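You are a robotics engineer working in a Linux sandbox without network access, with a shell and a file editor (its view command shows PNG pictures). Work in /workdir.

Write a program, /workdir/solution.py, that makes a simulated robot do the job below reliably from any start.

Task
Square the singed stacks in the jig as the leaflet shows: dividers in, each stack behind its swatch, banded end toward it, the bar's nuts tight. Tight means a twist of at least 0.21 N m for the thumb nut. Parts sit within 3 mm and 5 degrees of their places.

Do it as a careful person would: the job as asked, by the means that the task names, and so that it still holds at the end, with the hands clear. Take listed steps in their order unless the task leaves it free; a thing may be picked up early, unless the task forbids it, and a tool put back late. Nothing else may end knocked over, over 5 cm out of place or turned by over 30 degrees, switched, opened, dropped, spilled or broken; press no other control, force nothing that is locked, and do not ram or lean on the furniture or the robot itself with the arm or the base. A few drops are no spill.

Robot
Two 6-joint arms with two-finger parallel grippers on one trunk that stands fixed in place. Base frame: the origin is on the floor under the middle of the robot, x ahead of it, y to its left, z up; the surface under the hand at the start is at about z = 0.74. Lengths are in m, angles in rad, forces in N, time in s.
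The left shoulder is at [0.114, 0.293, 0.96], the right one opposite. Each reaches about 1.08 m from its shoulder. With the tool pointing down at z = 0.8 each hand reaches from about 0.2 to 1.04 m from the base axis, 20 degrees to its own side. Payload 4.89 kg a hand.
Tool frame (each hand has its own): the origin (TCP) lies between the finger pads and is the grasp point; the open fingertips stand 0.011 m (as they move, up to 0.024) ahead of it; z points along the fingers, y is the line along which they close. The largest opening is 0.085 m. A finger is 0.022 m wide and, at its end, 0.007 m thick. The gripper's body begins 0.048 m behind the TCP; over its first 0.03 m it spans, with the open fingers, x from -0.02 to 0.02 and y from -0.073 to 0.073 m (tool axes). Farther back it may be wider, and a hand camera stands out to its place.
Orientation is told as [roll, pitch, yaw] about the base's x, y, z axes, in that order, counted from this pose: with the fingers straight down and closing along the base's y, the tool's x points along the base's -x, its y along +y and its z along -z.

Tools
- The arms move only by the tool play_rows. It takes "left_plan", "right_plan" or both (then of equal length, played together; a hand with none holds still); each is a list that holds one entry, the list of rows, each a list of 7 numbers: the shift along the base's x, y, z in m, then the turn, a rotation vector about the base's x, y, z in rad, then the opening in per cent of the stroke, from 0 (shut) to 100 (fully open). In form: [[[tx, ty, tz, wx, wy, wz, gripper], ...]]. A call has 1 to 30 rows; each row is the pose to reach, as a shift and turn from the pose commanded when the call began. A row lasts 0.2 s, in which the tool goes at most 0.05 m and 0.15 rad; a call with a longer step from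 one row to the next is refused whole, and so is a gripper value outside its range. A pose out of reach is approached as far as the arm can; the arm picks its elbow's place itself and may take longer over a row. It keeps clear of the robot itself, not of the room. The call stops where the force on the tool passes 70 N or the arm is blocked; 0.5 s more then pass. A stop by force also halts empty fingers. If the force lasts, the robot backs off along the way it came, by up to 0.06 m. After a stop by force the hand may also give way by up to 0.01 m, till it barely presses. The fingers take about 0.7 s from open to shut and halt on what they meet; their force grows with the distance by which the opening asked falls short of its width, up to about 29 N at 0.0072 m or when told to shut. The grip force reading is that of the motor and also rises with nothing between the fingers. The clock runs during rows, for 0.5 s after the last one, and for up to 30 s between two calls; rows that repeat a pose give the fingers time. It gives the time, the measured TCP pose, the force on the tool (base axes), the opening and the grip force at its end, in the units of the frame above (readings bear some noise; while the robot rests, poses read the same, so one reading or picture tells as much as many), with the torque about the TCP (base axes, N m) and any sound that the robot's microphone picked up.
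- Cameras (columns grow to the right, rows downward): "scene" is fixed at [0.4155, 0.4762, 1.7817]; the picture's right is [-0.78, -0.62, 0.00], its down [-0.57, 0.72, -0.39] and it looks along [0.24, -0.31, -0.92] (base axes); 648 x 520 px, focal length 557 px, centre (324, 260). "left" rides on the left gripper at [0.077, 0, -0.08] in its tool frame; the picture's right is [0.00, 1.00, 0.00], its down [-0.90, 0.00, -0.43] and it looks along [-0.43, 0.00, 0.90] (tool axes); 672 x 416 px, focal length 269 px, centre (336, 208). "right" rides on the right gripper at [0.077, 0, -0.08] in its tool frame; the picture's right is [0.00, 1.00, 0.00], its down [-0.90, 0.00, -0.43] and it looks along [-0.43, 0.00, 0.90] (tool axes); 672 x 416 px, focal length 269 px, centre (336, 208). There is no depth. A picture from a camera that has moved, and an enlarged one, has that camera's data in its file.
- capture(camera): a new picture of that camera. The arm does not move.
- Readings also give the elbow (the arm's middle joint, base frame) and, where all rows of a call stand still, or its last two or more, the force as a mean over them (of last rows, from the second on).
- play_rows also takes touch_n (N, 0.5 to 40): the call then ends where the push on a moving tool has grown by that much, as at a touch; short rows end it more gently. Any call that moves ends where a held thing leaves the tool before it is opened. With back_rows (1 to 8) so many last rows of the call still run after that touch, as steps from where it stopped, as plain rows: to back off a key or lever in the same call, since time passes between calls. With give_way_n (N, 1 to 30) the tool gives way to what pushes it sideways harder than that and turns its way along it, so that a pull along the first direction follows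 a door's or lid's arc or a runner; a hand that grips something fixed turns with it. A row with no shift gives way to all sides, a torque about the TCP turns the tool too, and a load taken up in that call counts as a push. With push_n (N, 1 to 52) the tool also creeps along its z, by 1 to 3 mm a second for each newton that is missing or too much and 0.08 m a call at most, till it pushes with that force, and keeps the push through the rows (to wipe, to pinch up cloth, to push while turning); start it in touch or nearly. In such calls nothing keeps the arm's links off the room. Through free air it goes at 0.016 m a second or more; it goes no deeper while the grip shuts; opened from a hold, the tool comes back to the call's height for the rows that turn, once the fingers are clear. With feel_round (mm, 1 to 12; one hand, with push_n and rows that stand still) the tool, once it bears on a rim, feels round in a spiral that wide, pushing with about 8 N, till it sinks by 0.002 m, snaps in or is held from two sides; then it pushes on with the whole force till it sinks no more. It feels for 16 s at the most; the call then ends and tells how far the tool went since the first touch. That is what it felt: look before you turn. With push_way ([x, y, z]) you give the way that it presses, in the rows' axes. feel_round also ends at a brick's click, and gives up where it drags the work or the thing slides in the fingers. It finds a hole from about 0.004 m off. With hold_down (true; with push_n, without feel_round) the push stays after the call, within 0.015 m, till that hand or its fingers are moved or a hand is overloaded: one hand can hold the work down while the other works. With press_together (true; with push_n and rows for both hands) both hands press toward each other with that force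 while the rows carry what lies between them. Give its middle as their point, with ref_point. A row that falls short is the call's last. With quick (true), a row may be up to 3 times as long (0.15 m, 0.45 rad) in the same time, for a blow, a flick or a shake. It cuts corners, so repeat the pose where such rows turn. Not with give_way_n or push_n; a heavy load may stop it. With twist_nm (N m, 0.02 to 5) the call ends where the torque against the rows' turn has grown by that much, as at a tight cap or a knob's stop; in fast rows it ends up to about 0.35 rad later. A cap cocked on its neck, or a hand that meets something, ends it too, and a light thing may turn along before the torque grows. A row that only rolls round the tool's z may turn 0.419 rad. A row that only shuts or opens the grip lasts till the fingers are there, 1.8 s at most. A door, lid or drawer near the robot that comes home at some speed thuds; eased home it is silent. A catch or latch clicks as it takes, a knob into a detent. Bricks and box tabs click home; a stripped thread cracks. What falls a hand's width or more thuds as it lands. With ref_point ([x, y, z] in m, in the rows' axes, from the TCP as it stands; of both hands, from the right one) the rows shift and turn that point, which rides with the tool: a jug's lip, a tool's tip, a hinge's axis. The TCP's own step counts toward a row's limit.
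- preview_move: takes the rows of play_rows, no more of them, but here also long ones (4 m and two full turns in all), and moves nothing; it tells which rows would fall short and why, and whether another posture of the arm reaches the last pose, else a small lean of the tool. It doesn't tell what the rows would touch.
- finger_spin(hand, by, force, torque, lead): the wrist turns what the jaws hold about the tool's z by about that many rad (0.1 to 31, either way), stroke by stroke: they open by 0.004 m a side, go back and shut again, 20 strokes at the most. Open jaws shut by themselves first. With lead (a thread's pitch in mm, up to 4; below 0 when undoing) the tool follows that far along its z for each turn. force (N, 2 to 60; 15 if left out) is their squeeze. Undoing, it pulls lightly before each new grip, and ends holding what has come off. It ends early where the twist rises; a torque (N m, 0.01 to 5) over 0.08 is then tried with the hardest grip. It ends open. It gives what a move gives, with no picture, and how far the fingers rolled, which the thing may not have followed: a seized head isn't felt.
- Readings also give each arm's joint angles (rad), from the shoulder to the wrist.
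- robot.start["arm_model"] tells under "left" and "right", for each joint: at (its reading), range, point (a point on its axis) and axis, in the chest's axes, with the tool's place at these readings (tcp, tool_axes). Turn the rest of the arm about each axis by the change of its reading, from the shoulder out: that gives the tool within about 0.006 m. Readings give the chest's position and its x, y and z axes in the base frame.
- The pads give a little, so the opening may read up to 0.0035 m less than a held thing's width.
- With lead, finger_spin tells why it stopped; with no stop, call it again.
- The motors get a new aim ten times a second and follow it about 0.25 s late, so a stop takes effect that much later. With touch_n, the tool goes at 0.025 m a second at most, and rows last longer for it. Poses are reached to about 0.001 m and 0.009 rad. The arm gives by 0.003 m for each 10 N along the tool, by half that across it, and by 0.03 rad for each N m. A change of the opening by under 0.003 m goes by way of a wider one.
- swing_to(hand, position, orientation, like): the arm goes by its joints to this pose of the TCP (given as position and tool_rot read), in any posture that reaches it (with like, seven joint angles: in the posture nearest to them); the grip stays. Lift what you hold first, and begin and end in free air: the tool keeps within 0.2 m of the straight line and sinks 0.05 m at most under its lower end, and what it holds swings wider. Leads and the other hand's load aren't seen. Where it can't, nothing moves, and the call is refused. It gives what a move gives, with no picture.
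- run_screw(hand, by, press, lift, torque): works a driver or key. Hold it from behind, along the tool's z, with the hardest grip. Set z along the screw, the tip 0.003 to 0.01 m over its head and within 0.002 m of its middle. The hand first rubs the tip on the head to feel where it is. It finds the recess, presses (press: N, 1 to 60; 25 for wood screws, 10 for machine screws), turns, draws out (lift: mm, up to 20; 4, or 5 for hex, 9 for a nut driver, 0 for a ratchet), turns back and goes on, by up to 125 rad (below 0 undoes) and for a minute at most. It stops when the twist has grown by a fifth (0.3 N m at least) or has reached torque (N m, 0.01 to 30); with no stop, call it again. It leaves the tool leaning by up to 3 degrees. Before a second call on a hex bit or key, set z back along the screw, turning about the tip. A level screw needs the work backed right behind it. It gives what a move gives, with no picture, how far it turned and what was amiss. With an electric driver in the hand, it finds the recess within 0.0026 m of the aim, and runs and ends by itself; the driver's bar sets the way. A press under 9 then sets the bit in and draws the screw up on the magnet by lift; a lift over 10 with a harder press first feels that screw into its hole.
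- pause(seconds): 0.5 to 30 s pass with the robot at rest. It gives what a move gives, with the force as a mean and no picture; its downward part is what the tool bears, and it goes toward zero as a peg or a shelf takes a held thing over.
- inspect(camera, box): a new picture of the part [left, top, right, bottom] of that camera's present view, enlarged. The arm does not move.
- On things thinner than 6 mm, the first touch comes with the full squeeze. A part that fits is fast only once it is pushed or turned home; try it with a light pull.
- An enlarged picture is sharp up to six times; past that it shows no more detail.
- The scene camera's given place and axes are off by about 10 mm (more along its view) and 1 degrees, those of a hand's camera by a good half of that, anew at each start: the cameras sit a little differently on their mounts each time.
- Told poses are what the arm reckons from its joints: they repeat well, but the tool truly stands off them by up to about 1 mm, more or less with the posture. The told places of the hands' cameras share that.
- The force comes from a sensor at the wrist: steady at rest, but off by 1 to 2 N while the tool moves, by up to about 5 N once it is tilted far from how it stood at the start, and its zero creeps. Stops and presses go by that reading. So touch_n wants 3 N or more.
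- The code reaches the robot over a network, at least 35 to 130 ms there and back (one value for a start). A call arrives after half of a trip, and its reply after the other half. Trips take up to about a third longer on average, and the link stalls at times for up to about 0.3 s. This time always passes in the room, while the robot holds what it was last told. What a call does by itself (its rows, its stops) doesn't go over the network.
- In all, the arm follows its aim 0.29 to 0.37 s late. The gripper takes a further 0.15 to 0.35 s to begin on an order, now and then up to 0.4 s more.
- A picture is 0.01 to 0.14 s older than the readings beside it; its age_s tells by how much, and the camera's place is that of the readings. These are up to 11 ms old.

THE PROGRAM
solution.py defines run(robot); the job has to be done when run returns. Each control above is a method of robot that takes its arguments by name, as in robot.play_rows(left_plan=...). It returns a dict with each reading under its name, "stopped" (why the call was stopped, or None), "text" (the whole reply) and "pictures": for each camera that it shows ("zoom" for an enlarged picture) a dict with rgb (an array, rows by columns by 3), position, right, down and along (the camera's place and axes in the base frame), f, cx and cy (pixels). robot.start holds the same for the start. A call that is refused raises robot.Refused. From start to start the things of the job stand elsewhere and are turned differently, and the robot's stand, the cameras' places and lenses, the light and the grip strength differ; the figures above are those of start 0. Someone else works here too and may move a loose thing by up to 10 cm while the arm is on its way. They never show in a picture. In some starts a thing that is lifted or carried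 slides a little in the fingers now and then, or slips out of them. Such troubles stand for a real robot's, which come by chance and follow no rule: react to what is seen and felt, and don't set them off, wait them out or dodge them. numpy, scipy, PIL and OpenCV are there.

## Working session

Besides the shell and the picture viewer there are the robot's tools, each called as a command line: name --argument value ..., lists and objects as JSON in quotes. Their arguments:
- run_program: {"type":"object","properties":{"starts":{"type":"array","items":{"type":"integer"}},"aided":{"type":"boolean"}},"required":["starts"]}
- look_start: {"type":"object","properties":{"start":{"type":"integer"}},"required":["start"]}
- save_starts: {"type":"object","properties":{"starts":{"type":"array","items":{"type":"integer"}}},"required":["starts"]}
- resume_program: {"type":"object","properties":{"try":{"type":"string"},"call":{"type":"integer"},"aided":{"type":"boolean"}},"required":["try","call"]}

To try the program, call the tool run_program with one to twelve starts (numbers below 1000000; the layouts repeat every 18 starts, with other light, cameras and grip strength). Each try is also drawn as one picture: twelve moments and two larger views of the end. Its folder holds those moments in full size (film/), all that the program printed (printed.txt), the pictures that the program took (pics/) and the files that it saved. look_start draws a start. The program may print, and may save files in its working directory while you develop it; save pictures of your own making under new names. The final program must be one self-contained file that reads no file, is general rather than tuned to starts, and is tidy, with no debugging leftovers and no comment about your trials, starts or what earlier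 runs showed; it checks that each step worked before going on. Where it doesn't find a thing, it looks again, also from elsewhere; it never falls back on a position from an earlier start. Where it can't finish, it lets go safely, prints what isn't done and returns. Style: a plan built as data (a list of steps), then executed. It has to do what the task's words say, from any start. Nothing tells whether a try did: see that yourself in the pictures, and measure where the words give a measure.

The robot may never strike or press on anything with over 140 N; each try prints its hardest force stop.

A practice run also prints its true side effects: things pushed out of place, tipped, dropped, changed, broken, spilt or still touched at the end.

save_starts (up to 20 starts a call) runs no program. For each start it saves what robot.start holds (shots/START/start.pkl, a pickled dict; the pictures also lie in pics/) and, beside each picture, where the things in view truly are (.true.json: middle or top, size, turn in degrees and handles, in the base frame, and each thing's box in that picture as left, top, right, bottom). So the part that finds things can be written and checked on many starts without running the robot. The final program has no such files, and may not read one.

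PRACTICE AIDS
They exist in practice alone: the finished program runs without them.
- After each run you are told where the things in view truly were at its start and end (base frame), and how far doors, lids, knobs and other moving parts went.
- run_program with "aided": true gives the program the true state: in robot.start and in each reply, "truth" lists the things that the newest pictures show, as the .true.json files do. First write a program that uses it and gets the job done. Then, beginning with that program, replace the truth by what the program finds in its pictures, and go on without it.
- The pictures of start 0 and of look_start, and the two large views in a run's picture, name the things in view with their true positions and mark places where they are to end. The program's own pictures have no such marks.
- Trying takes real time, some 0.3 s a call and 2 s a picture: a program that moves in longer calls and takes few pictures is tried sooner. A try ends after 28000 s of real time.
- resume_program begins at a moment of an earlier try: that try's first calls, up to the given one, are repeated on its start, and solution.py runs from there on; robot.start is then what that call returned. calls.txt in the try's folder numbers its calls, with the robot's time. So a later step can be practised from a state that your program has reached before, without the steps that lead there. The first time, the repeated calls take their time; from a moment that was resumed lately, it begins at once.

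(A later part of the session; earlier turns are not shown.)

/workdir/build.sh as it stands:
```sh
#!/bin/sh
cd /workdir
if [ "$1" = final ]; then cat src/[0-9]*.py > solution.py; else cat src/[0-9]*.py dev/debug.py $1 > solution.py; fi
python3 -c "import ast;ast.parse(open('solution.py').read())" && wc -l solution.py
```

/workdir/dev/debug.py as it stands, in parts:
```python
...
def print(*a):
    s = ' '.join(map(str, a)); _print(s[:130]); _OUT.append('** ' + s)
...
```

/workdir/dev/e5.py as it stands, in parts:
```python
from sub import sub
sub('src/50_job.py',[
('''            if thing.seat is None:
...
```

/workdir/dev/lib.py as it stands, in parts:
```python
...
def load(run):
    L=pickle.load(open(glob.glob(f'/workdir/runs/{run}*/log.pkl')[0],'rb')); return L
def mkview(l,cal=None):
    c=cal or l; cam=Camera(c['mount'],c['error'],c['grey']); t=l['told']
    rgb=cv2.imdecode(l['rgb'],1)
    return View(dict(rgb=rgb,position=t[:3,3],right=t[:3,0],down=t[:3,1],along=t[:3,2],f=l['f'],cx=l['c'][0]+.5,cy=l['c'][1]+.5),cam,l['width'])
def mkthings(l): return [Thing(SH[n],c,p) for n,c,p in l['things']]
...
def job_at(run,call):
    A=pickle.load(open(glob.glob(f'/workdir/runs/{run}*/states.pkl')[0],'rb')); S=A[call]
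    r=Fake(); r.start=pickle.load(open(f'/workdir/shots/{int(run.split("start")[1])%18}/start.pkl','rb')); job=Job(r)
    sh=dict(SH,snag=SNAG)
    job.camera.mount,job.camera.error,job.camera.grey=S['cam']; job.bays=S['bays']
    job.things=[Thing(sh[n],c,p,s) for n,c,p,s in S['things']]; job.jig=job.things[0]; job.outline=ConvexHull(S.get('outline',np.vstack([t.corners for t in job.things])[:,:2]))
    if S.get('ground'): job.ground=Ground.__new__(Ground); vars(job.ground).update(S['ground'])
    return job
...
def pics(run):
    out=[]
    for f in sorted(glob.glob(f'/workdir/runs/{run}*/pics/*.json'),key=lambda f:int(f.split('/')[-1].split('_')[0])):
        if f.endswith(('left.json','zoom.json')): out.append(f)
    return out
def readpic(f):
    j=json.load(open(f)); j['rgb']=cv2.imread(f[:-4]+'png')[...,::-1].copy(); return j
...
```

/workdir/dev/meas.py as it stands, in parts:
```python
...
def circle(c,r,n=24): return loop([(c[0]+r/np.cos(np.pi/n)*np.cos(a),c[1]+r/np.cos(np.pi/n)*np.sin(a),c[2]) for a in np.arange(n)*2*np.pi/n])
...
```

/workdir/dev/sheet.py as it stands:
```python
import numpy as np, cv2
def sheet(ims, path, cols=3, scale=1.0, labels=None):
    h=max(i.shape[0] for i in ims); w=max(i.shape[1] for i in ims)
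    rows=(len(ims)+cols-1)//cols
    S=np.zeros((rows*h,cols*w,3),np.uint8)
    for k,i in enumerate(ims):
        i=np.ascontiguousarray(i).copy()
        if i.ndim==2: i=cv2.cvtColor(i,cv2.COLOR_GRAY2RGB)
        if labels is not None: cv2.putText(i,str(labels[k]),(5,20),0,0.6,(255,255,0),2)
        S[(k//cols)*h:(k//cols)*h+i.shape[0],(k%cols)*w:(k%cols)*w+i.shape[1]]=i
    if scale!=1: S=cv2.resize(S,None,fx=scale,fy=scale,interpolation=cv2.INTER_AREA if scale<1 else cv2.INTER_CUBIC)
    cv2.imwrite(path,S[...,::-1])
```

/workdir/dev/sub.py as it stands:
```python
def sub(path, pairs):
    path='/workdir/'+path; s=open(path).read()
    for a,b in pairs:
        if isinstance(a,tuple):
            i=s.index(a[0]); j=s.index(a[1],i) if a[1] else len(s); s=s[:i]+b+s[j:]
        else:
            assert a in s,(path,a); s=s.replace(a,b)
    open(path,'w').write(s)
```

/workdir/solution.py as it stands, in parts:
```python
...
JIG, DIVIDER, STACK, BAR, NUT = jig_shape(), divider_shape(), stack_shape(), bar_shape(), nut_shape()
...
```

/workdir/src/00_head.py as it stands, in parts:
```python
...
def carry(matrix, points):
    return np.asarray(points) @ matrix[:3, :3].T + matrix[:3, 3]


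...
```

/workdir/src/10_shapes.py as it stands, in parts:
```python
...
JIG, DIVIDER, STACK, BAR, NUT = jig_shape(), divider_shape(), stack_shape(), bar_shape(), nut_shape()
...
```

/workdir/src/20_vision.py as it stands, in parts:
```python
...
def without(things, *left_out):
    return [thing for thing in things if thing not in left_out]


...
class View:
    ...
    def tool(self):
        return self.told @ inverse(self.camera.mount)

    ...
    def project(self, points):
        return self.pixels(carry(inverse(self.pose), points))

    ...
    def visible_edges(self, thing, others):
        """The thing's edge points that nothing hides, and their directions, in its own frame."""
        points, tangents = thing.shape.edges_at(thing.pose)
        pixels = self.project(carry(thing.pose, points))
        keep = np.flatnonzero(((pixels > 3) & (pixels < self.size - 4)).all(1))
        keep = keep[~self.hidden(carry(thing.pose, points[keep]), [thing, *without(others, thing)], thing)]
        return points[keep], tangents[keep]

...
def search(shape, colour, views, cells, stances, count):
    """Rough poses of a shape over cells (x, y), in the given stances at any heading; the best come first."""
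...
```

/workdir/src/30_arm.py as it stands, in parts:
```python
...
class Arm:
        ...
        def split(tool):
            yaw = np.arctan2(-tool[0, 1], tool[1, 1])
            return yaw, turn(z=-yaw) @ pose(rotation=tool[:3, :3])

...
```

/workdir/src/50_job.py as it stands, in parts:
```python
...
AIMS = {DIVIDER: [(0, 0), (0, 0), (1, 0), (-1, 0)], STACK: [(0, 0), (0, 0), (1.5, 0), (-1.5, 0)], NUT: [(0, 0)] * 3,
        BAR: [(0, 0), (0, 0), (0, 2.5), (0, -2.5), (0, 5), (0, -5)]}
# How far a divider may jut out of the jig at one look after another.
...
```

```bash
cd /workdir/dev && sed -n 431,509p ../runs/027_start48/log.txt | grep -v "pic \|fit wooden" | cut -c1-150; python3 - <<'EOF'
from lib import *
L=load('027_start48'); i=94
v=mkview(L[i]); th=mkthings(L[i]); th[L[i]['held']].pose=v.tool@L[i+1]['in_hand']; jig=th[0]
def ov(things,k=2):
    im=cv2.resize(v.rgb,None,fx=k,fy=k,interpolation=cv2.INTER_CUBIC)
    for t in things:
        p,_=v.visible_edges(t,th if t in th else without(th,jig))
        for u in (v.project(carry(t.pose,p))+.5)*k: cv2.circle(im,(int(u[0]),int(u[1])),1,(0,255,0) if t.shape is JIG else (255,255,0),-1)
    return im
cv2.imwrite('../tmp/v.png',ov(th)[...,::-1])
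EOF
```

```text
   [258] t=727 play l [25]  p=[371.9   2.1 883. ] w=85.1 F=[ 0.3 -0.7 -0.9] T=[10.  5.  1.]  
  fit steel bar v[82] sup=0.91 tint=1.00 d=[ 0.2 -0.4  0.6  0.  -0.   0. ]
   [260] t=730 play l [3]  p=[372.2   2.  883.1] w=37.1 F=[ 0.7 -0.7 -0.5] T=[9. 9. 1.]  
   [261] t=731 play l [4]  p=[372.2   2.  883.1] w=37.1 F=[ 1.  -0.7 -0.7] T=[ 9. 15.  1.]  
   [262] t=737 play l [22] {'touch_n': 6} p=[372.2   2.  775.1] w=37.1 F=[-0.6 -0.2 -0.9] T=[ 1. -9.  2.]  
   [263] t=739 play l [4]  p=[372.3   2.  775.1] w=28.2 F=[ 0.5 -1.  -0.1] T=[31. 10.  4.]  
   [264] t=741 play l [8] {'touch_n': 12} p=[371.9   2.3 809.9] w=28.2 F=[-0.3 -0.8 -3.6] T=[11. -4.  0.]  
  fit steel bar v[83] sup=0.98 tint=1.00 d=[-1.   0.1 -0.7  0.2  0.  -0. ]
  load slid [ 0.  -1.   0.7  0.   0.2  0. ] jigsup=0.00
  route 0.6s n=75
   [266] t=749 play l [30]  p=[577.4 228.5 862.2] w=28.2 F=[-0.1 -0.3 -4. ] T=[ 3. -1.  1.]  
   [267] t=752 play l [14]  p=[764.3 225.2 925.1] w=28.2 F=[ 0.1 -0.3 -2.6] T=[3. 2. 2.]  
  fit steel bar v[84] sup=1.00 tint=1.00 d=[ 0.   0.1 -0.3  0.2 -0.  -0.1]
  load slid [ 0.  -1.   1.1  0.   0.4  0.1] jigsup=0.35
   [269] t=754 play l [3]  p=[764.8 228.  927. ] w=28.2 F=[ 0.1 -1.  -3.8] T=[13.  2.  2.]  
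  fit steel bar v[85] sup=1.00 tint=1.00 d=[ 0. -0.  0. -0. -0. -0.]
  load slid [ 0.  -1.   1.1  0.   0.4  0.1] jigsup=0.45
   [271] t=756 play l [3]  p=[764.8 227.8 926.9] w=28.2 F=[ 0.4 -0.9 -3.7] T=[12.  5.  1.]  
   [272] t=758 play l [18] {'touch_n': 7} p=[764.7 227.1 915.8] w=28.2 F=[-0.5 -0.5 -3.8] T=[ 7. -6.  1.] stopped in row 9 (left hand): the force on t
  fit steel bar v[86] sup=1.00 tint=1.00 d=[ 0.   0.2  0.2  0.4  0.  -0.1]
  load slid [ 0.  -1.   0.9  0.   0.8  0.2] jigsup=0.39
   [274] t=761 play l [9]  p=[764.6 225.6 924.9] w=28.2 F=[-0.2 -1.2 -2.7] T=[16. -3.  2.]  
  fit steel bar v[87] sup=0.99 tint=1.00 d=[-0.   0.  -0.2  0.1  0.   0. ]
  load slid [ 0.  -1.   1.   0.   0.9  0.2] jigsup=0.40
   [276] t=763 play l [3]  p=[764.6 226.8 927.4] w=28.2 F=[-0.3 -0.8 -2.9] T=[11. -5.  1.]  
  fit steel bar v[88] sup=0.99 tint=1.00 d=[-0. -0.  0. -0. -0. -0.]
  load slid [ 0.  -1.   1.   0.   0.9  0.2] jigsup=0.41
   [278] t=765 play l [3]  p=[765.2 228.3 927.5] w=28.2 F=[-0.5 -0.8 -2.8] T=[11. -7.  0.]  
   [279] t=767 play l [18] {'touch_n': 7} p=[764.2 227.4 915.1] w=28.2 F=[-0.8 -1.7 -3.7] T=[10.  6.  0.] stopped in row 9 (left hand): the force on t
  fit steel bar v[89] sup=1.00 tint=1.00 d=[ 0.1  0.4  0.2  0.9  0.  -0.1]
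  load slid [ 0.  -0.9  0.9  0.   1.8  0.3] jigsup=0.41
   [281] t=770 play l [9]  p=[765.9 227.6 925. ] w=28.2 F=[-0.4 -0.8 -2.9] T=[10. -5.  3.]  
  fit steel bar v[90] sup=0.99 tint=1.00 d=[ 0.  0. -0.  0. -0.  0.]
  load slid [ 0.  -0.9  0.9  0.   1.8  0.3] jigsup=0.61
   [283] t=772 play l [3]  p=[766.2 229.3 928. ] w=28.2 F=[ 0.  -0.6 -3.3] T=[8. 0. 0.]  
  fit steel bar v[91] sup=0.99 tint=1.00 d=[-0. -0.  0. -0.  0. -0.]
  load slid [ 0.  -0.9  0.9  0.   1.8  0.3] jigsup=0.45
   [285] t=773 play l [3]  p=[767.4 229.3 926.6] w=28.2 F=[ 0.1 -0.7 -3.1] T=[9. 2. 1.]  
   [286] t=776 play l [18] {'touch_n': 7} p=[767.2 229.2 916.9] w=28.2 F=[ 0.3 -0.9 -2.7] T=[14.  0.  0.] stopped in row 9 (left hand): the force on t
  fit steel bar v[92] sup=0.99 tint=1.00 d=[0.  0.1 0.1 0.3 0.  0. ]
  load slid [ 0.  -0.9  0.8  0.   2.1  0.3] jigsup=0.37
   [288] t=779 play l [8]  p=[762.3 224.  924.8] w=28.2 F=[-0.4 -0.8 -2.7] T=[10. -4.  1.]  
  fit steel bar v[93] sup=0.98 tint=1.00 d=[ 0.   0.  -0.1  0.   0.   0. ]
  load slid [ 0.  -0.9  0.8  0.   2.2  0.3] jigsup=0.44
   [290] t=780 play l [3]  p=[762.8 226.1 927.6] w=28.2 F=[ 0.  -1.1 -3.7] T=[15.  1.  1.]  
  fit steel bar v[94] sup=0.98 tint=1.00 d=[-0.  0. -0.  0.  0. -0.]
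  load slid [ 0.  -0.9  0.9  0.   2.2  0.3] jigsup=0.45
   [292] t=782 play l [3]  p=[762.4 226.1 927.4] w=28.2 F=[ 0.5 -0.2 -3.2] T=[3. 8. 0.]  
   [293] t=786 play l [18] {'touch_n': 7} p=[763.  226.3 887.1] w=28.2 F=[ 3.   1.4 -1.3] T=[ 21. -20.  -2.]  
   [294] t=789 play l [4]  p=[763.  226.3 886.9] w=33.6 F=[-0.4 -0.7 -0.2] T=[ 8. -6.  1.]  
   [295] t=790 play l [4]  p=[762.  225.1 916.7] w=33.6 F=[-0.3 -0.8 -0.9] T=[ 9. -2.  0.]  
   [296] t=793 play l [4]  p=[762.1 225.2 916.7] w=85.1 F=[-0.4 -0.8 -1. ] T=[ 9. -4.  1.]  
   [298] t=796 play l [9]  p=[ 765.7  231.4 1019.3] w=85.1 F=[ 0.4  0.1 -1.7] T=[1. 1. 2.]  
  best_fit 0.4s steel bar v[95, 96] sup=0.93 crisp=0.96
  misfit steel bar [-0.9 -2.3  0.7  0.7  0.2  0. ]
```

View /workdir/tmp/v.png

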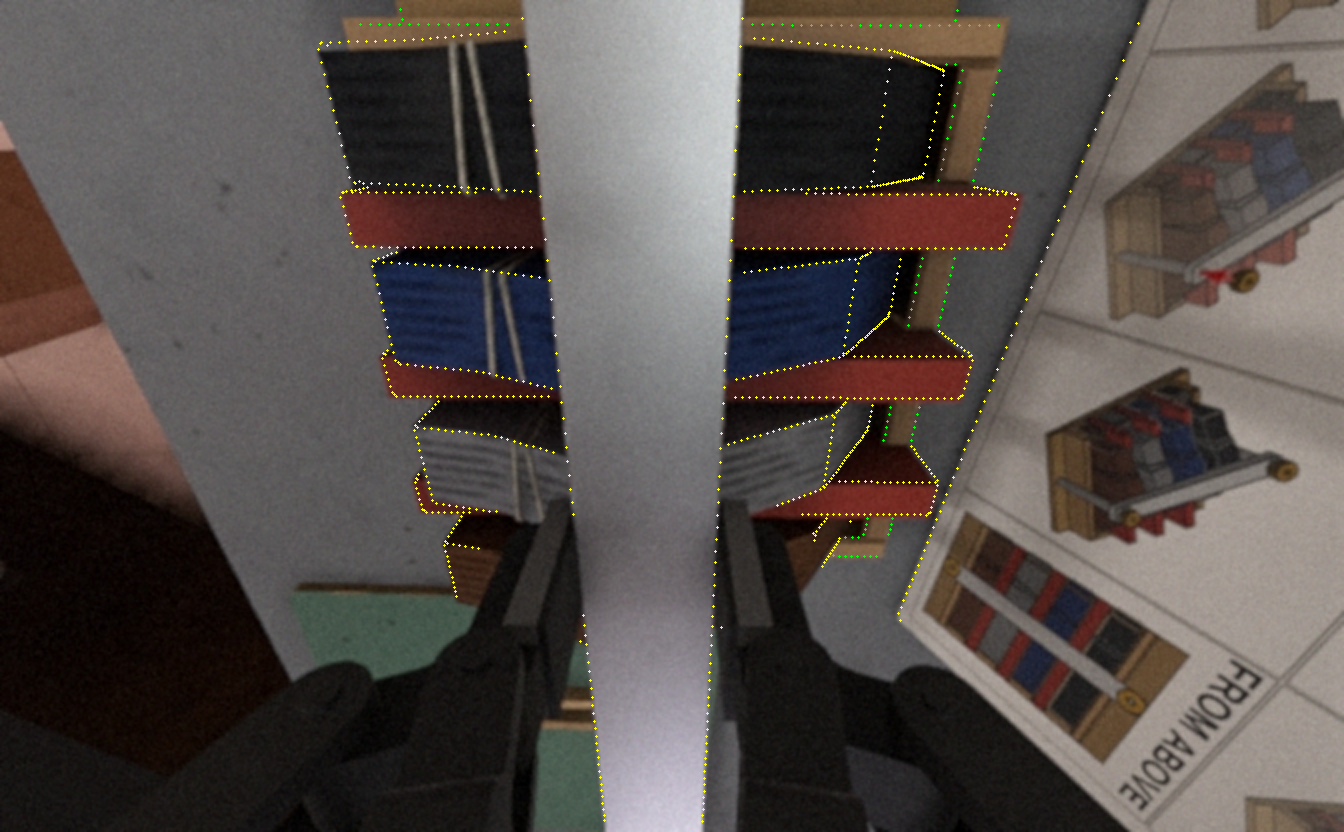

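```bash
cd /workdir && ls runs/026_start48 | head; ls runs/026_start48/pics | grep png | sed -n 12,22p | tr '\n' ' '; sed -n 30,42p runs/026_start48/calls.txt | cut -c1-220; cd dev; python3 - <<'EOF'
from lib import *
P=pics('026_start48'); L=load('027_start48')
a=[readpic(P[i])['rgb'] for i in (13,14)]; b=[cv2.imdecode(L[i]['rgb'],1) for i in (12,13)]
cv2.imwrite('../tmp/v.png',np.vstack([np.hstack(a),np.hstack(b)])[...,::-1]); print(P[13],P[14])
EOF
```

```text
calls.txt
film
film.png
pics
printed.txt
solution.py
025_zoom.png 028_zoom.png 031_zoom.png 035_left.png 037_left.png 045_left.png 049_left.png 052_left.png 059_left.png 062_left.png 066_left.png 30 106.3 s play_rows
31 107.8 s play_rows
32 111.4 s play_rows
33 113.4 s play_rows
34 115.8 s play_rows
35 115.9 s capture
36 124.9 s play_rows
37 127.9 s play_rows
38 128.0 s capture
39 132.2 s play_rows
40 132.3 s capture
41 133.8 s play_rows
42 138.9 s play_rows
/workdir/runs/026_start48/pics/037_left.json /workdir/runs/026_start48/pics/045_left.json
```

View /workdir/tmp/v.png

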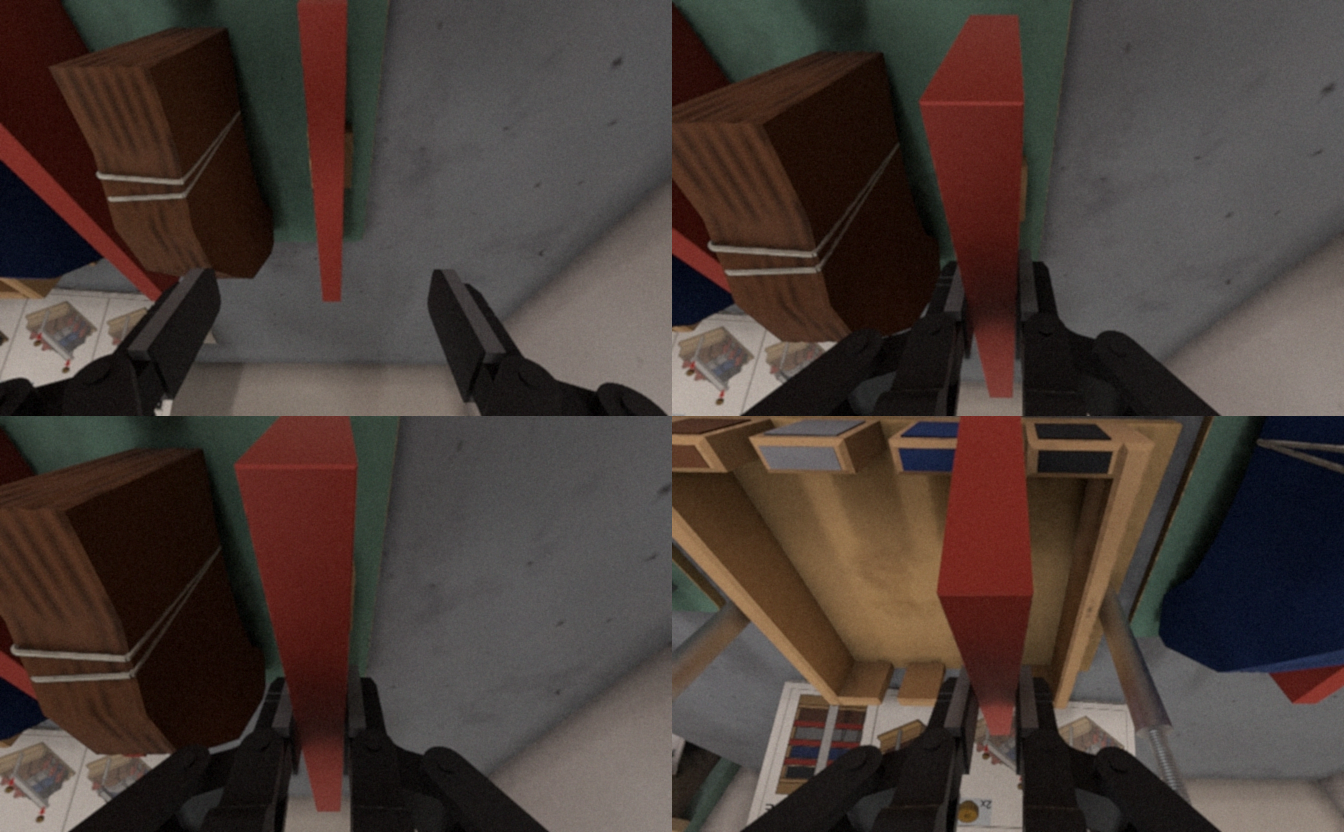

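```bash
cd /workdir/dev; python3 - <<'EOF'
from lib import *
P=pics('026_start48')
a=[readpic(P[i])['rgb'] for i in (15,16)]
cv2.imwrite('../tmp/v.png',np.hstack(a)[...,::-1]); print(P[15],P[16])
job=job_at('027_start48',23) if 23 in pickle.load(open('/workdir/runs/027_start48/states.pkl','rb')) else None
print(list(pickle.load(open('/workdir/runs/027_start48/states.pkl','rb')))[:4])
EOF
sed -n 26,37p ../runs/027_start48/log.txt | cut -c1-170; cat ../src/45_route.py
```

```text
/workdir/runs/026_start48/pics/049_left.json /workdir/runs/026_start48/pics/052_left.json
[24, 'first', 38, 69]
  calibrate 6.2s [62.6 56.7 70.6 67.1 64.7 60.3 72.3 68.3 69.8 69.2 69.8] err=[ 4.7  1.   7.9  0.5 -0.3  0.1] jig=[759.4 225.6 739.2] 44.9
{'black': -78.67500000000001, 'blue': -26.225, 'grey': 26.225, 'brown': 78.67500000000001}
  fit white leaflet v[0, 1, 2, 3, 4, 5, 6, 7, 8, 9, 10] sup=0.88 tint=1.00 d=[-2.7  1.8 -1.7  0.1  0.2  0.2]
  detect 2.5s red divider 0.81[503.8  81.9 784.2]42 0.75[908.2 443.2 782.7]47 0.75[908.2 443.2 782.7]47 0.75[908.2 443.2 782.7]47
  detect 4.4s blue stack 0.76[861.  393.6 801.2]-133 0.76[861.  393.6 801.2]-133 0.31[838.6 416.5 801.9]47 0.30[847.6 404.1 806.1]-131
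  detect 6.3s brown stack 0.69[959.8 498.5 801.3]-133 0.69[959.8 498.5 801.3]-133 0.32[958.9 496.7 799.3]-121 0.32[960.9 499.8 799. ]-120
  detect 5.0s black stack 0.78[447.5  30.6 802.2]-138 0.78[447.5  30.6 802.2]-138 0.78[447.5  30.6 802.2]-138 0.39[442.7  26.8 795.9]-142
  detect 19.9s grey stack 0.72[554.4 127.8 802.2]42 0.72[554.4 127.8 802.2]42 0.72[554.4 127.8 802.2]42 0.72[554.4 127.8 802.2]42
  detect 0.5s brass nut 0.93[757.2 490.4 757. ]0 0.93[757.1 490.4 757. ]0 0.87[868.5 581.4 756.4]-0 0.87[868.5 581.4 756.5]-0
  detect 9.3s steel bar 0.95[371.    1.5 756.4]42 0.95[371.    1.6 756.4]42 0.95[371.    1.6 756.4]42 0.70[913.9 112.5 739.1]129
== plan at call 24
  plan 1.8s MOVE red divider c=2.5 w=16 tip=[ 0. 14. 43.] lean=20>20 seat
def arch(heights):
    """The lowest heights over these that first only rise and then only fall."""
    return np.minimum(np.maximum.accumulate(heights, -1), np.maximum.accumulate(heights[..., ::-1], -1)[..., ::-1])


def underside(points, step):
    """Of the points over each square of this size, the lowest."""
    points = points[np.argsort(points[:, 2])]
    return points[np.unique(np.floor(points[:, :2] / step), axis=0, return_index=True)[1]]


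class Detour:
    """Bends a straight carry so that the load stays low, beside the studs, over the table and well within reach."""

    WAVES = np.array([1, 2, 3, 4])
    # Spread of the random steps, tries for each set of bends, and sets kept.
    ROUNDS = [(1, 1500, 30), (0.4, 30, 15), (0.25, 40, 8), (0.15, 50, 4), (0.1, 80, 2), (0.05, 100, 1)]

    def __init__(self, arm, start, goal, load, terrain, outline, table):
        self.arm, self.terrain, self.outline, self.table = arm, terrain, outline, table
        self.line = np.array([start] + arm.route(start, goal, 0.012))
        self.stops = np.linspace(0, len(self.line) - 1, 32).astype(int)
        self.rolls = np.array([arm.posture(tool)[1] for tool in self.line[self.stops]])
        sole = underside(carry(start, load), 16 * MM)
        sole[:, 2] = sole[:, 2].min()
        self.rim = carry(inverse(start), sole[ConvexHull(sole[:, :2], qhull_options="QJ").vertices])
        self.body = carry(inverse(start), np.vstack([sole, underside(carry(start, HAND_BODY), 35 * MM)]))

    def bent(self, bends, stops):
        """For each set of bends (waves by x, y and yaw): the tool's poses at these stops, and their added yaws."""
        offsets = np.sin(np.pi * np.outer(stops / stops[-1], self.WAVES)) @ bends
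        tools, yaws = np.tile(self.line[stops], (len(bends), 1, 1, 1)), offsets[..., 2]
        turns = Rotation.from_rotvec(np.outer(yaws, UP)).as_matrix().reshape(*yaws.shape, 3, 3)
        tools[..., :3, :3] = turns @ tools[..., :3, :3]
        tools[..., :2, 3] += offsets[..., :2]
        tools[:, 1:-1, 2, 3] = self.line[[0, -1], 2, 3].min()
        return tools, yaws

    def risks(self, bends):
        """For each set of bends, the way's length, weighted by the harm that a fall would do."""
        tools, yaws = self.bent(bends, self.stops)
        rises = self.terrain.shortfall(carry_each(tools.reshape(-1, 4, 4), self.body), 18).reshape(yaws.shape)
        tools[..., 2, 3] = arch(tools[..., 2, 3] + np.maximum(rises, 0))
        rims = carry_each(tools.reshape(-1, 4, 4), self.rim).reshape(*yaws.shape, -1, 3)
        falls, inside = rims[..., 2].min(2) - self.table, depth_inside(self.outline, rims).min(2)
        out = np.linalg.norm(tools[..., :2, 3] - self.arm.base[:2], axis=2)
        beyond = np.logaddexp(0, (0.6 * falls - inside) / 0.012) + np.logaddexp(0, (out + 0.4 * falls - 0.9) / 0.02)
        harms = 1 + (falls / 0.06) ** 2 + 15 * (falls > 0.155) + 4 * beyond
        turns = np.linalg.norm(np.diff(tools[..., :3, :3], axis=1), axis=(2, 3))
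        lengths = np.hypot(np.linalg.norm(np.diff(tools[..., :3, 3], axis=1), axis=2), 0.1 * turns)
        awkward = out > max(*out[0, [0, -1]], 0.86) + 5 * MM
        awkward |= np.abs(self.rolls + yaws) > max(*np.abs(self.rolls), 2.5) + 0.01
        return (lengths * (harms[:, 1:] + harms[:, :-1])).sum(1) * (1 + awkward.sum(1))

    def best_bends(self):
        random, kept = np.random.default_rng(0), np.zeros((1, len(self.WAVES), 3))
        for spread, tries, keep in self.ROUNDS:
            steps = random.normal(size=(tries, *kept.shape)) * spread * np.outer(1 / self.WAVES, [0.08, 0.08, 0.9])
            steps[0] = 0
            bends = (kept + steps).reshape(-1, *kept.shape[1:])
            risks = in_batches(self.risks, bends)
            best_of_each = risks.reshape(tries, -1).argmin(0) * len(kept) + np.arange(len(kept))
            winners = best_of_each if len(kept) > 1 else np.arange(tries)
            kept = bends[winners[np.argsort(risks[winners])[:keep]]]
        return kept

    def route(self):
        """Tool poses about a centimetre apart along the best way found, or along the line if that is out of reach."""
        best = self.best_bends()
        for bends in (best, 0 * best):
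            tools = self.bent(bends, np.arange(len(self.line)))[0][0]
            lengths = np.linalg.norm(np.diff(tools[:, :2, 3], axis=0), axis=1)
            angles = np.linalg.norm([rotvec(after @ inverse(before)) for before, after in chain(tools)], axis=1)
            steps = np.hypot(lengths / 0.009, angles / 0.055)
            route = [*tools[np.unique(np.floor(np.cumsum([0, *steps])), return_index=True)[1]], tools[-1]]
            if all(self.arm.reaches(tool, -0.01) for tool in route):
                break
        return route
```

View /workdir/tmp/v.png

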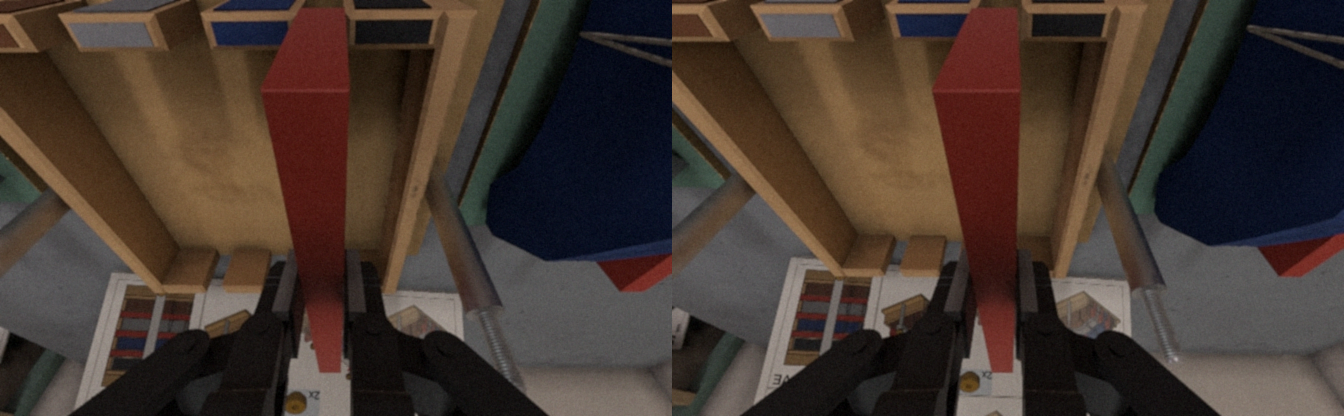

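```bash
cd /workdir/dev; cat > t39.py <<'EOF'
import glob,re,numpy as np
np.set_printoptions(precision=1,suppress=True,linewidth=200)
n=0
for f in sorted(glob.glob('/workdir/runs/0[12]*/log.txt')):
    run=f.split('/')[-2]
    if run<'014': continue
    prev=None; F=None; felt=False
    for l in open(f):
        if 'MOVE' in l: prev=np.zeros(6); what=l[l.index('MOVE')+5:].strip()[:62]; k=0
        m=re.search(r' F=\[(.*?)\]',l)
        if m: F=np.array(m[1].split(),float); felt='touch_n\': 7' in l or 'touch_n\': 4' in l or 'push_n' in l
        if 'load slid' in l and prev is not None:
            s=np.array(l[l.index('[')+1:l.index(']')].split(),float); d=s-prev; k+=1; n+=k==2
            if (abs(d[[0,2]]).max()>4.5 or abs(d[4])>3.5) and not felt: print(run,k,what,d,'F',F)
            prev=s
print(n)
EOF
python3 t39.py | cut -c1-190
```

```text
017_start0 1 red divider c=4.9 w=70 tip=[ -5. -10.  35.] lean=26>35 park[79 [-20.9   0.5 -26.6  -0.2  -0.1  -0.5] F [ 1.9 -0.5  0. ]
017_start0 2 red divider c=4.9 w=70 tip=[ -5. -10.  35.] lean=26>35 park[79 [ 1.4 -0.4  7.5  0.2  8.   0.4] F [ 0.  -0.4  0. ]
017_start0 3 red divider c=4.9 w=70 tip=[ -5. -10.  35.] lean=26>35 park[79 [ 8.1 -0.1  8.7 -0.3  0.  -0.3] F [ 0.2 -0.5 -0.6]
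017_start0 4 red divider c=4.9 w=70 tip=[ -5. -10.  35.] lean=26>35 park[79 [ 9.3  0.1 10.   0.3  0.   0.3] F [ 0.1 -0.8 -0.6]
017_start7 1 red divider c=0.9 w=16 tip=[  0. -30.  32.] lean=0>0 seat [-3.3 -0.5 -4.9 -0.  -4.2 -0.3] F [-0.1 -0.4 -0.1]
017_start7 3 red divider c=0.9 w=16 tip=[  0. -30.  32.] lean=0>0 seat [ 2.7 -0.2  4.7 -0.   1.9  0.1] F [ 0.   0.2 -0.2]
018_start19 1 grey stack c=1.5 w=32 tip=[ 0. -6. 73.] lean=0>0 seat [-0.2 -0.6  6.6 -0.  -0.5 -0. ] F [-0.2  1.  -0.1]
018_start23 1 red divider c=0.8 w=16 tip=[  0. -24.  32.] lean=3>0 seat [  8.3   0.1   3.7   0.  -24.7   0.3] F [ 0.2 -0.4 -1.3]
018_start23 4 red divider c=0.8 w=16 tip=[  0. -24.  32.] lean=4>0 seat [-2.7 -0.3  1.9  0.   4.4  0.3] F [ 1.   0.1 -1. ]
018_start23 1 red divider c=0.7 w=16 tip=[ 0. 24. 32.] lean=3>0 seat [ 1.2  0.2 26.8 -0.   7.4  0.1] F [ 1.2  1.1 -0.8]
018_start24 1 steel bar c=6.8 w=28 tip=[ 0. 40.  4.] lean=10>10 seat [-0.3 -0.4 -2.3  0.  23.2  0.1] F [-2.1  4.5 -1.9]
018_start24 2 steel bar c=6.8 w=28 tip=[ 0. 40.  4.] lean=10>10 seat [-15.8   0.  -20.9   0.    6.9  -0.1] F [ 0.5  1.4 -2.1]
018_start30 1 red divider c=2.1 w=16 tip=[ 0. 22. 38.] lean=10>10 seat [-1.6 -1.4  4.  -0.1  5.7 -0.2] F [ 0.3 -0.2 -1.2]
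018_start31 1 blue stack c=1.0 w=32 tip=[ 0. -6. 78.] lean=0>0 seat [ 0.5 -0.7  6.4 -0.1 -0.5  0. ] F [ 0.2  0.5 -0.1]
018_start31 1 steel bar c=6.4 w=28 tip=[ 0. 42.  2.] lean=0>0 seat [-1.  -0.6  0.6  0.   4.1  0. ] F [0.6 1.8 0. ]
020_start24 2 red divider c=2.1 w=16 tip=[ 0. 22. 38.] lean=10>10 seat [-0.9 -0.1  3.5 -0.2  4.3 -0.1] F [ 0.   0.6 -1.4]
020_start24 1 brass nut c=2.6 w=29 tip=[-0. -5. 12.] lean=15>15 park[552.  - [ 0.3  0.5 -2.  -0.   3.9 -0. ] F [ 0.8  0.4 -2.3]
020_start24 2 brass nut c=2.5 w=29 tip=[ 5.  1. 12.] lean=15>15 park[612.    [-1.1 -0.2  2.8  0.  -4.5  0. ] F [1.  0.6 0.1]
020_start24 5 brass nut c=2.5 w=29 tip=[ 5.  1. 12.] lean=15>15 park[612.    [-16.4   0.1  11.7   0.   18.3   0. ] F [0.7 1.4 0. ]
020_start24 1 brass nut c=0.7 w=29 tip=[0. 0. 4.] lean=0>0 seat [-11.4   0.7   6.   -0.   16.9  -0. ] F [0.9 0.9 0.1]
020_start24 2 brass nut c=0.7 w=29 tip=[0. 0. 4.] lean=0>0 seat [-4.7  0.   5.8  0.  -0.7  0. ] F [-0.2  0.8 -0.4]
023_start42 1 grey stack c=2.8 w=32 tip=[ 0. -6. 73.] lean=0>0 seat [ -4.5  -0.5 -17.4  -0.1   8.2  -0. ] F [ 0.1  0.  -1.1]
023_start42 2 grey stack c=2.8 w=32 tip=[ 0. -6. 73.] lean=0>0 seat [ 5.8  0.3 17.9 -0.1 -9.1  0.1] F [ 0.1  0.3 -0.9]
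023_start44 1 brass nut c=0.2 w=29 tip=[0. 0. 4.] lean=0>0 seat [ 6.5 -0.3  1.8 -0.   0.1  0. ] F [-0.4  0.5 -1.3]
023_start45 1 red divider c=0.7 w=16 tip=[ 0. 24. 32.] lean=0>0 seat [-2.6 -0.2 21.  -0.   0.8 -0.1] F [ 0.3  0.1 -1.3]
023_start45 1 red divider c=2.3 w=16 tip=[  0. -48.  32.] lean=0>0 seat [ 0.  -0.3 11.2 -0.   0.3 -0.1] F [ 0.3  0.2 -1.9]
023_start46 1 red divider c=3.1 w=16 tip=[ 0.  0. 49.] lean=30>30 seat [ 3.4  0.1 11.7  0.4 -1.2  0.7] F [ 0.  -0.1 -2. ]
023_start46 2 red divider c=3.1 w=16 tip=[ 0.  0. 49.] lean=30>30 seat [18.9  0.4 -5.2 -0.1 -0.3 -0.2] F [-0.4 -0.6 -1.1]
025_start1 2 black stack c=4.4 w=32 tip=[ 0.  2. 86.] lean=4>40 seat [-1.5  0.1  1.2 -0.3  4.   0.1] F [-0.2 -0.9 -2. ]
025_start5 1 red divider c=4.6 w=16 tip=[ 0. 58. 35.] lean=40>40 seat [ 0.9 -0.8 -4.3 -0.  -3.6 -0. ] F [-0.3  0.  -3.4]
025_start9 2 brown stack c=2.0 w=32 tip=[  0. -22.  77.] lean=10>10 seat [ 1.  -0.1  3.1  0.  -4.2  0. ] F [ 0.5 -0.1 -0.5]
027_start48 2 red divider c=2.5 w=16 tip=[ 0. 14. 43.] lean=20>20 seat [-2.3 -0.3 22.   0.4 16.   0.6] F [-8.7  6.1  5.8]
027_start48 2 red divider c=2.3 w=16 tip=[  0. -48.  32.] lean=0>0 seat [-1.9  0.2  1.   0.1  4.8  0.1] F [ 0.4 -1.2 -1.1]
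027_start48 2 blue stack c=1.0 w=32 tip=[ 0. -6. 78.] lean=0>0 seat [ 0.5  0.   6.5 -0.1 -0.6 -0.1] F [-0.2 -1.  -0.4]
027_start48 1 grey stack c=2.8 w=32 tip=[ 0. -6. 73.] lean=0>0 seat [ 0.8 -0.6 25.9  0.   0.3  0.2] F [ 0.5  0.4 -2.2]
216
```

```bash
cd /workdir/dev && python3 - <<'EOF'
from sub import sub
sub('src/50_job.py',[
('''        BAR: [(0, 0), (0, 0), (0, 2.5), (0, -2.5), (0, 5), (0, -5)]}''','''        BAR: [(0, 0), (0, 0), (0, 2.5), (0, -2.5), (1.5, 0), (-1.5, 0), (0, 5), (0, -5)]}'''),
])
EOF
cd /workdir && ./build.sh final && awk 'length>120' solution.py | wc -l && cp solution.py bak/solution_028.py && cp -r src bak/src_028
```

```text
2127 solution.py
0
```

run_program --starts '[53,54,55,56,57,58]'

```text
start 53: the program ran to its end; ended at 933 s after 244 calls; force stops 0; side effects: none; picture: runs/028_start53/film.png
truly, at the start (base frame, m): squaring jig middle [0.743, 0.166, 0.815], turned 159.0 degrees; black lining stack middle [0.459, -0.041, 0.802], turned -135.0 degrees; blue lining stack middle [0.897, 0.359, 0.802], turned -133.0 degrees; grey lining stack middle [0.561, 0.061, 0.802], turned 45.0 degrees; brown lining stack middle [0.995, 0.464, 0.802], turned -133.0 degrees; divider middle [1.044, 0.517, 0.784], turned -133.0 degrees; divider middle [0.943, 0.409, 0.784], turned -133.0 degrees; divider middle [0.513, 0.013, 0.784], turned -135.0 degrees; clamp bar middle [0.384, -0.074, 0.756], turned -45.0 degrees; thumb nut middle [0.891, 0.561, 0.757], turned 137.0 degrees; thumb nut middle [0.793, 0.456, 0.757], turned 137.0 degrees; divider board middle [0.463, 0.006, 0.75], turned -135.0 degrees
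truly, at the end (base frame, m): squaring jig middle [0.743, 0.166, 0.815], turned 159.0 degrees; black lining stack middle [0.816, 0.138, 0.807], turned 159.0 degrees; blue lining stack middle [0.768, 0.157, 0.807], turned 159.0 degrees; grey lining stack middle [0.719, 0.176, 0.807], turned 159.0 degrees; brown lining stack middle [0.669, 0.194, 0.807], turned 159.0 degrees; divider middle [0.792, 0.147, 0.789], turned 159.0 degrees; divider middle [0.694, 0.185, 0.789], turned 159.0 degrees; divider middle [0.743, 0.166, 0.789], turned 159.0 degrees; clamp bar middle [0.745, 0.17, 0.868], turned -21.0 degrees; thumb nut middle [0.859, 0.126, 0.883], turned 122.0 degrees; thumb nut middle [0.629, 0.214, 0.883], turned 121.0 degrees; sandal leaflet middle [0.471, -0.698, 0.983], turned -135.0 degrees; divider board middle [0.463, 0.006, 0.75], turned -135.0 degrees
All steps are done.

start 54: the program ran to its end; ended at 1032 s after 276 calls; force stops 0; side effects: none; picture: runs/028_start54/film.png
truly, at the start (base frame, m): squaring jig middle [0.746, 0.179, 0.815], turned 149.0 degrees; black lining stack middle [0.473, -0.057, 0.802], turned -132.0 degrees; blue lining stack middle [0.855, 0.349, 0.802], turned -134.0 degrees; grey lining stack middle [0.564, 0.063, 0.802], turned 65.0 degrees; brown lining stack middle [0.955, 0.453, 0.802], turned -134.0 degrees; divider middle [1.005, 0.504, 0.784], turned -134.0 degrees; divider middle [0.902, 0.398, 0.784], turned -134.0 degrees; divider middle [0.523, 0.0, 0.784], turned -132.0 degrees; clamp bar middle [0.4, -0.094, 0.756], turned -42.0 degrees; thumb nut middle [0.853, 0.552, 0.757], turned 136.0 degrees; thumb nut middle [0.73, 0.452, 0.757], turned -47.0 degrees; divider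 board middle [0.474, -0.01, 0.75], turned -132.0 degrees; squaring leaflet middle [0.97, -0.011, 0.873], turned -139.0 degrees
truly, at the end (base frame, m): squaring jig middle [0.746, 0.179, 0.815], turned 150.0 degrees; black lining stack middle [0.814, 0.139, 0.807], turned 149.0 degrees; blue lining stack middle [0.769, 0.164, 0.807], turned 150.0 degrees; grey lining stack middle [0.723, 0.192, 0.807], turned 150.0 degrees; brown lining stack middle [0.679, 0.218, 0.807], turned 149.0 degrees; divider middle [0.791, 0.152, 0.789], turned 149.0 degrees; divider middle [0.746, 0.178, 0.789], turned 149.0 degrees; divider middle [0.701, 0.205, 0.789], turned 150.0 degrees; clamp bar middle [0.747, 0.183, 0.868], turned -30.0 degrees; thumb nut middle [0.854, 0.12, 0.883], turned 107.0 degrees; thumb nut middle [0.642, 0.244, 0.883], turned -83.0 degrees; sandal leaflet middle [0.471, -0.698, 0.983], turned -135.0 degrees; divider board middle [0.474, -0.01, 0.75], turned -132.0 degrees
thumb nuts tight: the fingers met something on their way to the brass nut
All steps are done.

start 55: the program ran to its end; ended at 931 s after 241 calls; force stops 0; side effects: none; picture: runs/028_start55/film.png
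truly, at the start (base frame, m): squaring jig middle [0.796, 0.12, 0.815], turned -135.0 degrees; black lining stack middle [0.537, -0.078, 0.802], turned -140.0 degrees; blue lining stack middle [0.903, 0.29, 0.802], turned -138.0 degrees; grey lining stack middle [0.617, 0.005, 0.802], turned 39.0 degrees; brown lining stack middle [1.01, 0.386, 0.802], turned -138.0 degrees; divider middle [1.064, 0.434, 0.784], turned -138.0 degrees; divider middle [0.953, 0.336, 0.784], turned -138.0 degrees; divider middle [0.564, -0.038, 0.784], turned -141.0 degrees; clamp bar middle [0.427, -0.11, 0.756], turned -51.0 degrees; thumb nut middle [0.915, 0.492, 0.757], turned 132.0 degrees; thumb nut middle [0.808, 0.396, 0.757], turned 132.0 degrees; divider board middle [0.514, -0.04, 0.75], turned -141.0 degrees; squaring leaflet middle [0.955, -0.061, 0.873], turned -133.0 degrees
truly, at the end (base frame, m): squaring jig middle [0.796, 0.12, 0.815], turned -135.0 degrees; black lining stack middle [0.852, 0.176, 0.807], turned -135.0 degrees; blue lining stack middle [0.815, 0.139, 0.807], turned -135.0 degrees; grey lining stack middle [0.778, 0.102, 0.807], turned -135.0 degrees; brown lining stack middle [0.741, 0.065, 0.807], turned -135.0 degrees; divider middle [0.834, 0.158, 0.789], turned -135.0 degrees; divider middle [0.796, 0.12, 0.789], turned -135.0 degrees; divider middle [0.759, 0.083, 0.789], turned -135.0 degrees; clamp bar middle [0.793, 0.123, 0.868], turned -135.0 degrees; thumb nut middle [0.88, 0.21, 0.883], turned 126.0 degrees; thumb nut middle [0.706, 0.036, 0.883], turned 126.0 degrees; squaring leaflet middle [0.955, -0.061, 0.873], turned -133.0 degrees; divider board middle [0.514, -0.04, 0.75], turned -141.0 degrees; sandal leaflet middle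 [0.507, -0.733, 0.983], turned -135.0 degrees
All steps are done.

start 56: the program ran to its end; ended at 1252 s after 350 calls; force stops 0; side effects: none; picture: runs/028_start56/film.png
truly, at the start (base frame, m): squaring jig middle [0.761, 0.156, 0.815], turned -135.0 degrees; black lining stack middle [0.482, -0.06, 0.802], turned -133.0 degrees; blue lining stack middle [0.857, 0.357, 0.802], turned -145.0 degrees; grey lining stack middle [0.581, 0.045, 0.802], turned 47.0 degrees; brown lining stack middle [0.975, 0.439, 0.802], turned -145.0 degrees; divider middle [1.034, 0.48, 0.784], turned -145.0 degrees; divider middle [0.913, 0.396, 0.784], turned -145.0 degrees; divider middle [0.534, -0.004, 0.784], turned -133.0 degrees; clamp bar middle [0.408, -0.095, 0.756], turned -43.0 degrees; thumb nut middle [0.878, 0.567, 0.757], turned 68.0 degrees; thumb nut middle [0.752, 0.475, 0.757], turned -143.0 degrees; divider board middle [0.485, -0.013, 0.75], turned -133.0 degrees; squaring leaflet middle [0.91, -0.085, 0.873], turned -150.0 degrees; stack board middle [0.928, 0.443, 0.75], turned -145.0 degrees
truly, at the end (base frame, m): squaring jig middle [0.761, 0.156, 0.815], turned -135.0 degrees; black lining stack middle [0.817, 0.211, 0.807], turned -135.0 degrees; blue lining stack middle [0.779, 0.174, 0.807], turned -135.0 degrees; grey lining stack middle [0.743, 0.137, 0.807], turned -135.0 degrees; brown lining stack middle [0.705, 0.1, 0.807], turned -135.0 degrees; divider middle [0.798, 0.192, 0.789], turned -135.0 degrees; divider middle [0.76, 0.156, 0.789], turned -135.0 degrees; divider middle [0.724, 0.119, 0.789], turned -135.0 degrees; clamp bar middle [0.758, 0.158, 0.868], turned 45.0 degrees; thumb nut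 middle [0.845, 0.245, 0.883], turned 52.0 degrees; thumb nut middle [0.671, 0.072, 0.883], turned -155.0 degrees; squaring leaflet middle [0.91, -0.085, 0.873], turned -150.0 degrees; divider board middle [0.485, -0.013, 0.75], turned -133.0 degrees; sandal leaflet middle [0.471, -0.698, 0.983], turned -135.0 degrees
black stack behind its swatch: the black stack has slipped from the fingers
black stack behind its swatch: the black stack has slipped from the fingers
thumb nuts tight: the fingers met something on their way to the brass nut
All steps are done.

start 57: the program ran to its end; ended at 1204 s after 339 calls; force stops 0; side effects: none; picture: runs/028_start57/film.png
truly, at the start (base frame, m): squaring jig middle [0.761, 0.156, 0.815], turned -135.0 degrees; black lining stack middle [0.477, -0.053, 0.802], turned -133.0 degrees; blue lining stack middle [0.878, 0.384, 0.802], turned -133.0 degrees; grey lining stack middle [0.576, 0.052, 0.802], turned 47.0 degrees; brown lining stack middle [0.976, 0.49, 0.802], turned -133.0 degrees; divider middle [1.025, 0.542, 0.784], turned -133.0 degrees; divider middle [0.924, 0.434, 0.784], turned -133.0 degrees; divider middle [0.529, 0.003, 0.784], turned -133.0 degrees; clamp bar middle [0.403, -0.087, 0.756], turned -43.0 degrees; thumb nut middle [0.872, 0.586, 0.757], turned 137.0 degrees; thumb nut middle [0.774, 0.456, 0.757], turned 67.0 degrees; divider board middle [0.48, -0.006, 0.75], turned -133.0 degrees; squaring leaflet middle [0.92, -0.069, 0.873], turned -127.0 degrees
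truly, at the end (base frame, m): squaring jig middle [0.761, 0.156, 0.815], turned -135.0 degrees; black lining stack middle [0.817, 0.211, 0.807], turned -136.0 degrees; blue lining stack middle [0.78, 0.174, 0.807], turned -135.0 degrees; grey lining stack middle [0.743, 0.137, 0.807], turned -135.0 degrees; brown lining stack middle [0.705, 0.1, 0.807], turned -135.0 degrees; divider middle [0.798, 0.193, 0.789], turned -135.0 degrees; divider middle [0.759, 0.157, 0.789], turned -135.0 degrees; divider middle [0.724, 0.119, 0.789], turned -135.0 degrees; clamp bar middle [0.758, 0.159, 0.868], turned 45.0 degrees; thumb nut middle [0.845, 0.246, 0.883], turned 109.0 degrees; thumb nut middle [0.671, 0.072, 0.883], turned 21.0 degrees; squaring leaflet middle [0.92, -0.069, 0.873], turned -127.0 degrees; divider board middle [0.48, -0.006, 0.75], turned -133.0 degrees; sandal leaflet middle [0.471, -0.698, 0.983], turned -135.0 degrees
blue stack behind its swatch: the blue stack has slipped from the fingers
thumb nuts tight: the brass nut is not where it was
All steps are done.

start 58: the program ran to its end; ended at 1476 s after 393 calls; force stops 0; side effects: none; picture: runs/028_start58/film.png
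truly, at the start (base frame, m): squaring jig middle [0.75, 0.194, 0.815], turned 127.0 degrees; black lining stack middle [0.466, -0.041, 0.802], turned -141.0 degrees; blue lining stack middle [0.873, 0.361, 0.802], turned -132.0 degrees; grey lining stack middle [0.596, 0.061, 0.797], turned -108.0 degrees; brown lining stack middle [0.969, 0.468, 0.802], turned -132.0 degrees; divider middle [1.016, 0.522, 0.784], turned -132.0 degrees; divider middle [0.918, 0.412, 0.784], turned -132.0 degrees; divider middle [0.525, 0.008, 0.784], turned -141.0 degrees; clamp bar middle [0.388, -0.066, 0.756], turned -51.0 degrees; thumb nut middle [0.863, 0.563, 0.757], turned 138.0 degrees; thumb nut middle [0.777, 0.47, 0.757], turned 52.0 degrees; divider board middle [0.475, 0.005, 0.75], turned -141.0 degrees; squaring leaflet middle [0.881, -0.091, 0.873], turned -141.0 degrees
truly, at the end (base frame, m): squaring jig middle [0.75, 0.195, 0.815], turned 127.0 degrees; black lining stack middle [0.797, 0.132, 0.807], turned 127.0 degrees; blue lining stack middle [0.766, 0.174, 0.807], turned 127.0 degrees; grey lining stack middle [0.734, 0.216, 0.807], turned 127.0 degrees; brown lining stack middle [0.703, 0.258, 0.807], turned 127.0 degrees; divider middle [0.781, 0.153, 0.789], turned -53.0 degrees; divider middle [0.75, 0.195, 0.789], turned -53.0 degrees; divider middle [0.719, 0.237, 0.789], turned 127.0 degrees; clamp bar middle [0.753, 0.198, 0.868], turned -53.0 degrees; thumb nut middle [0.826, 0.098, 0.883], turned 125.0 degrees; thumb nut middle [0.679, 0.296, 0.883], turned -18.0 degrees; sandal leaflet middle [0.471, -0.698, 0.983], turned -135.0 degrees; stack board middle [0.925, 0.462, 0.75], turned -132.0 degrees
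thumb nuts tight: the brass nut sits askew in the fingers
thumb nuts tight: the brass nut sits askew in the fingers
thumb nuts tight: the arm was stopped on its way: stopped in row 15 (left hand): the held thing left the tool; the commanded pose is now the measured one
All steps are done.
```

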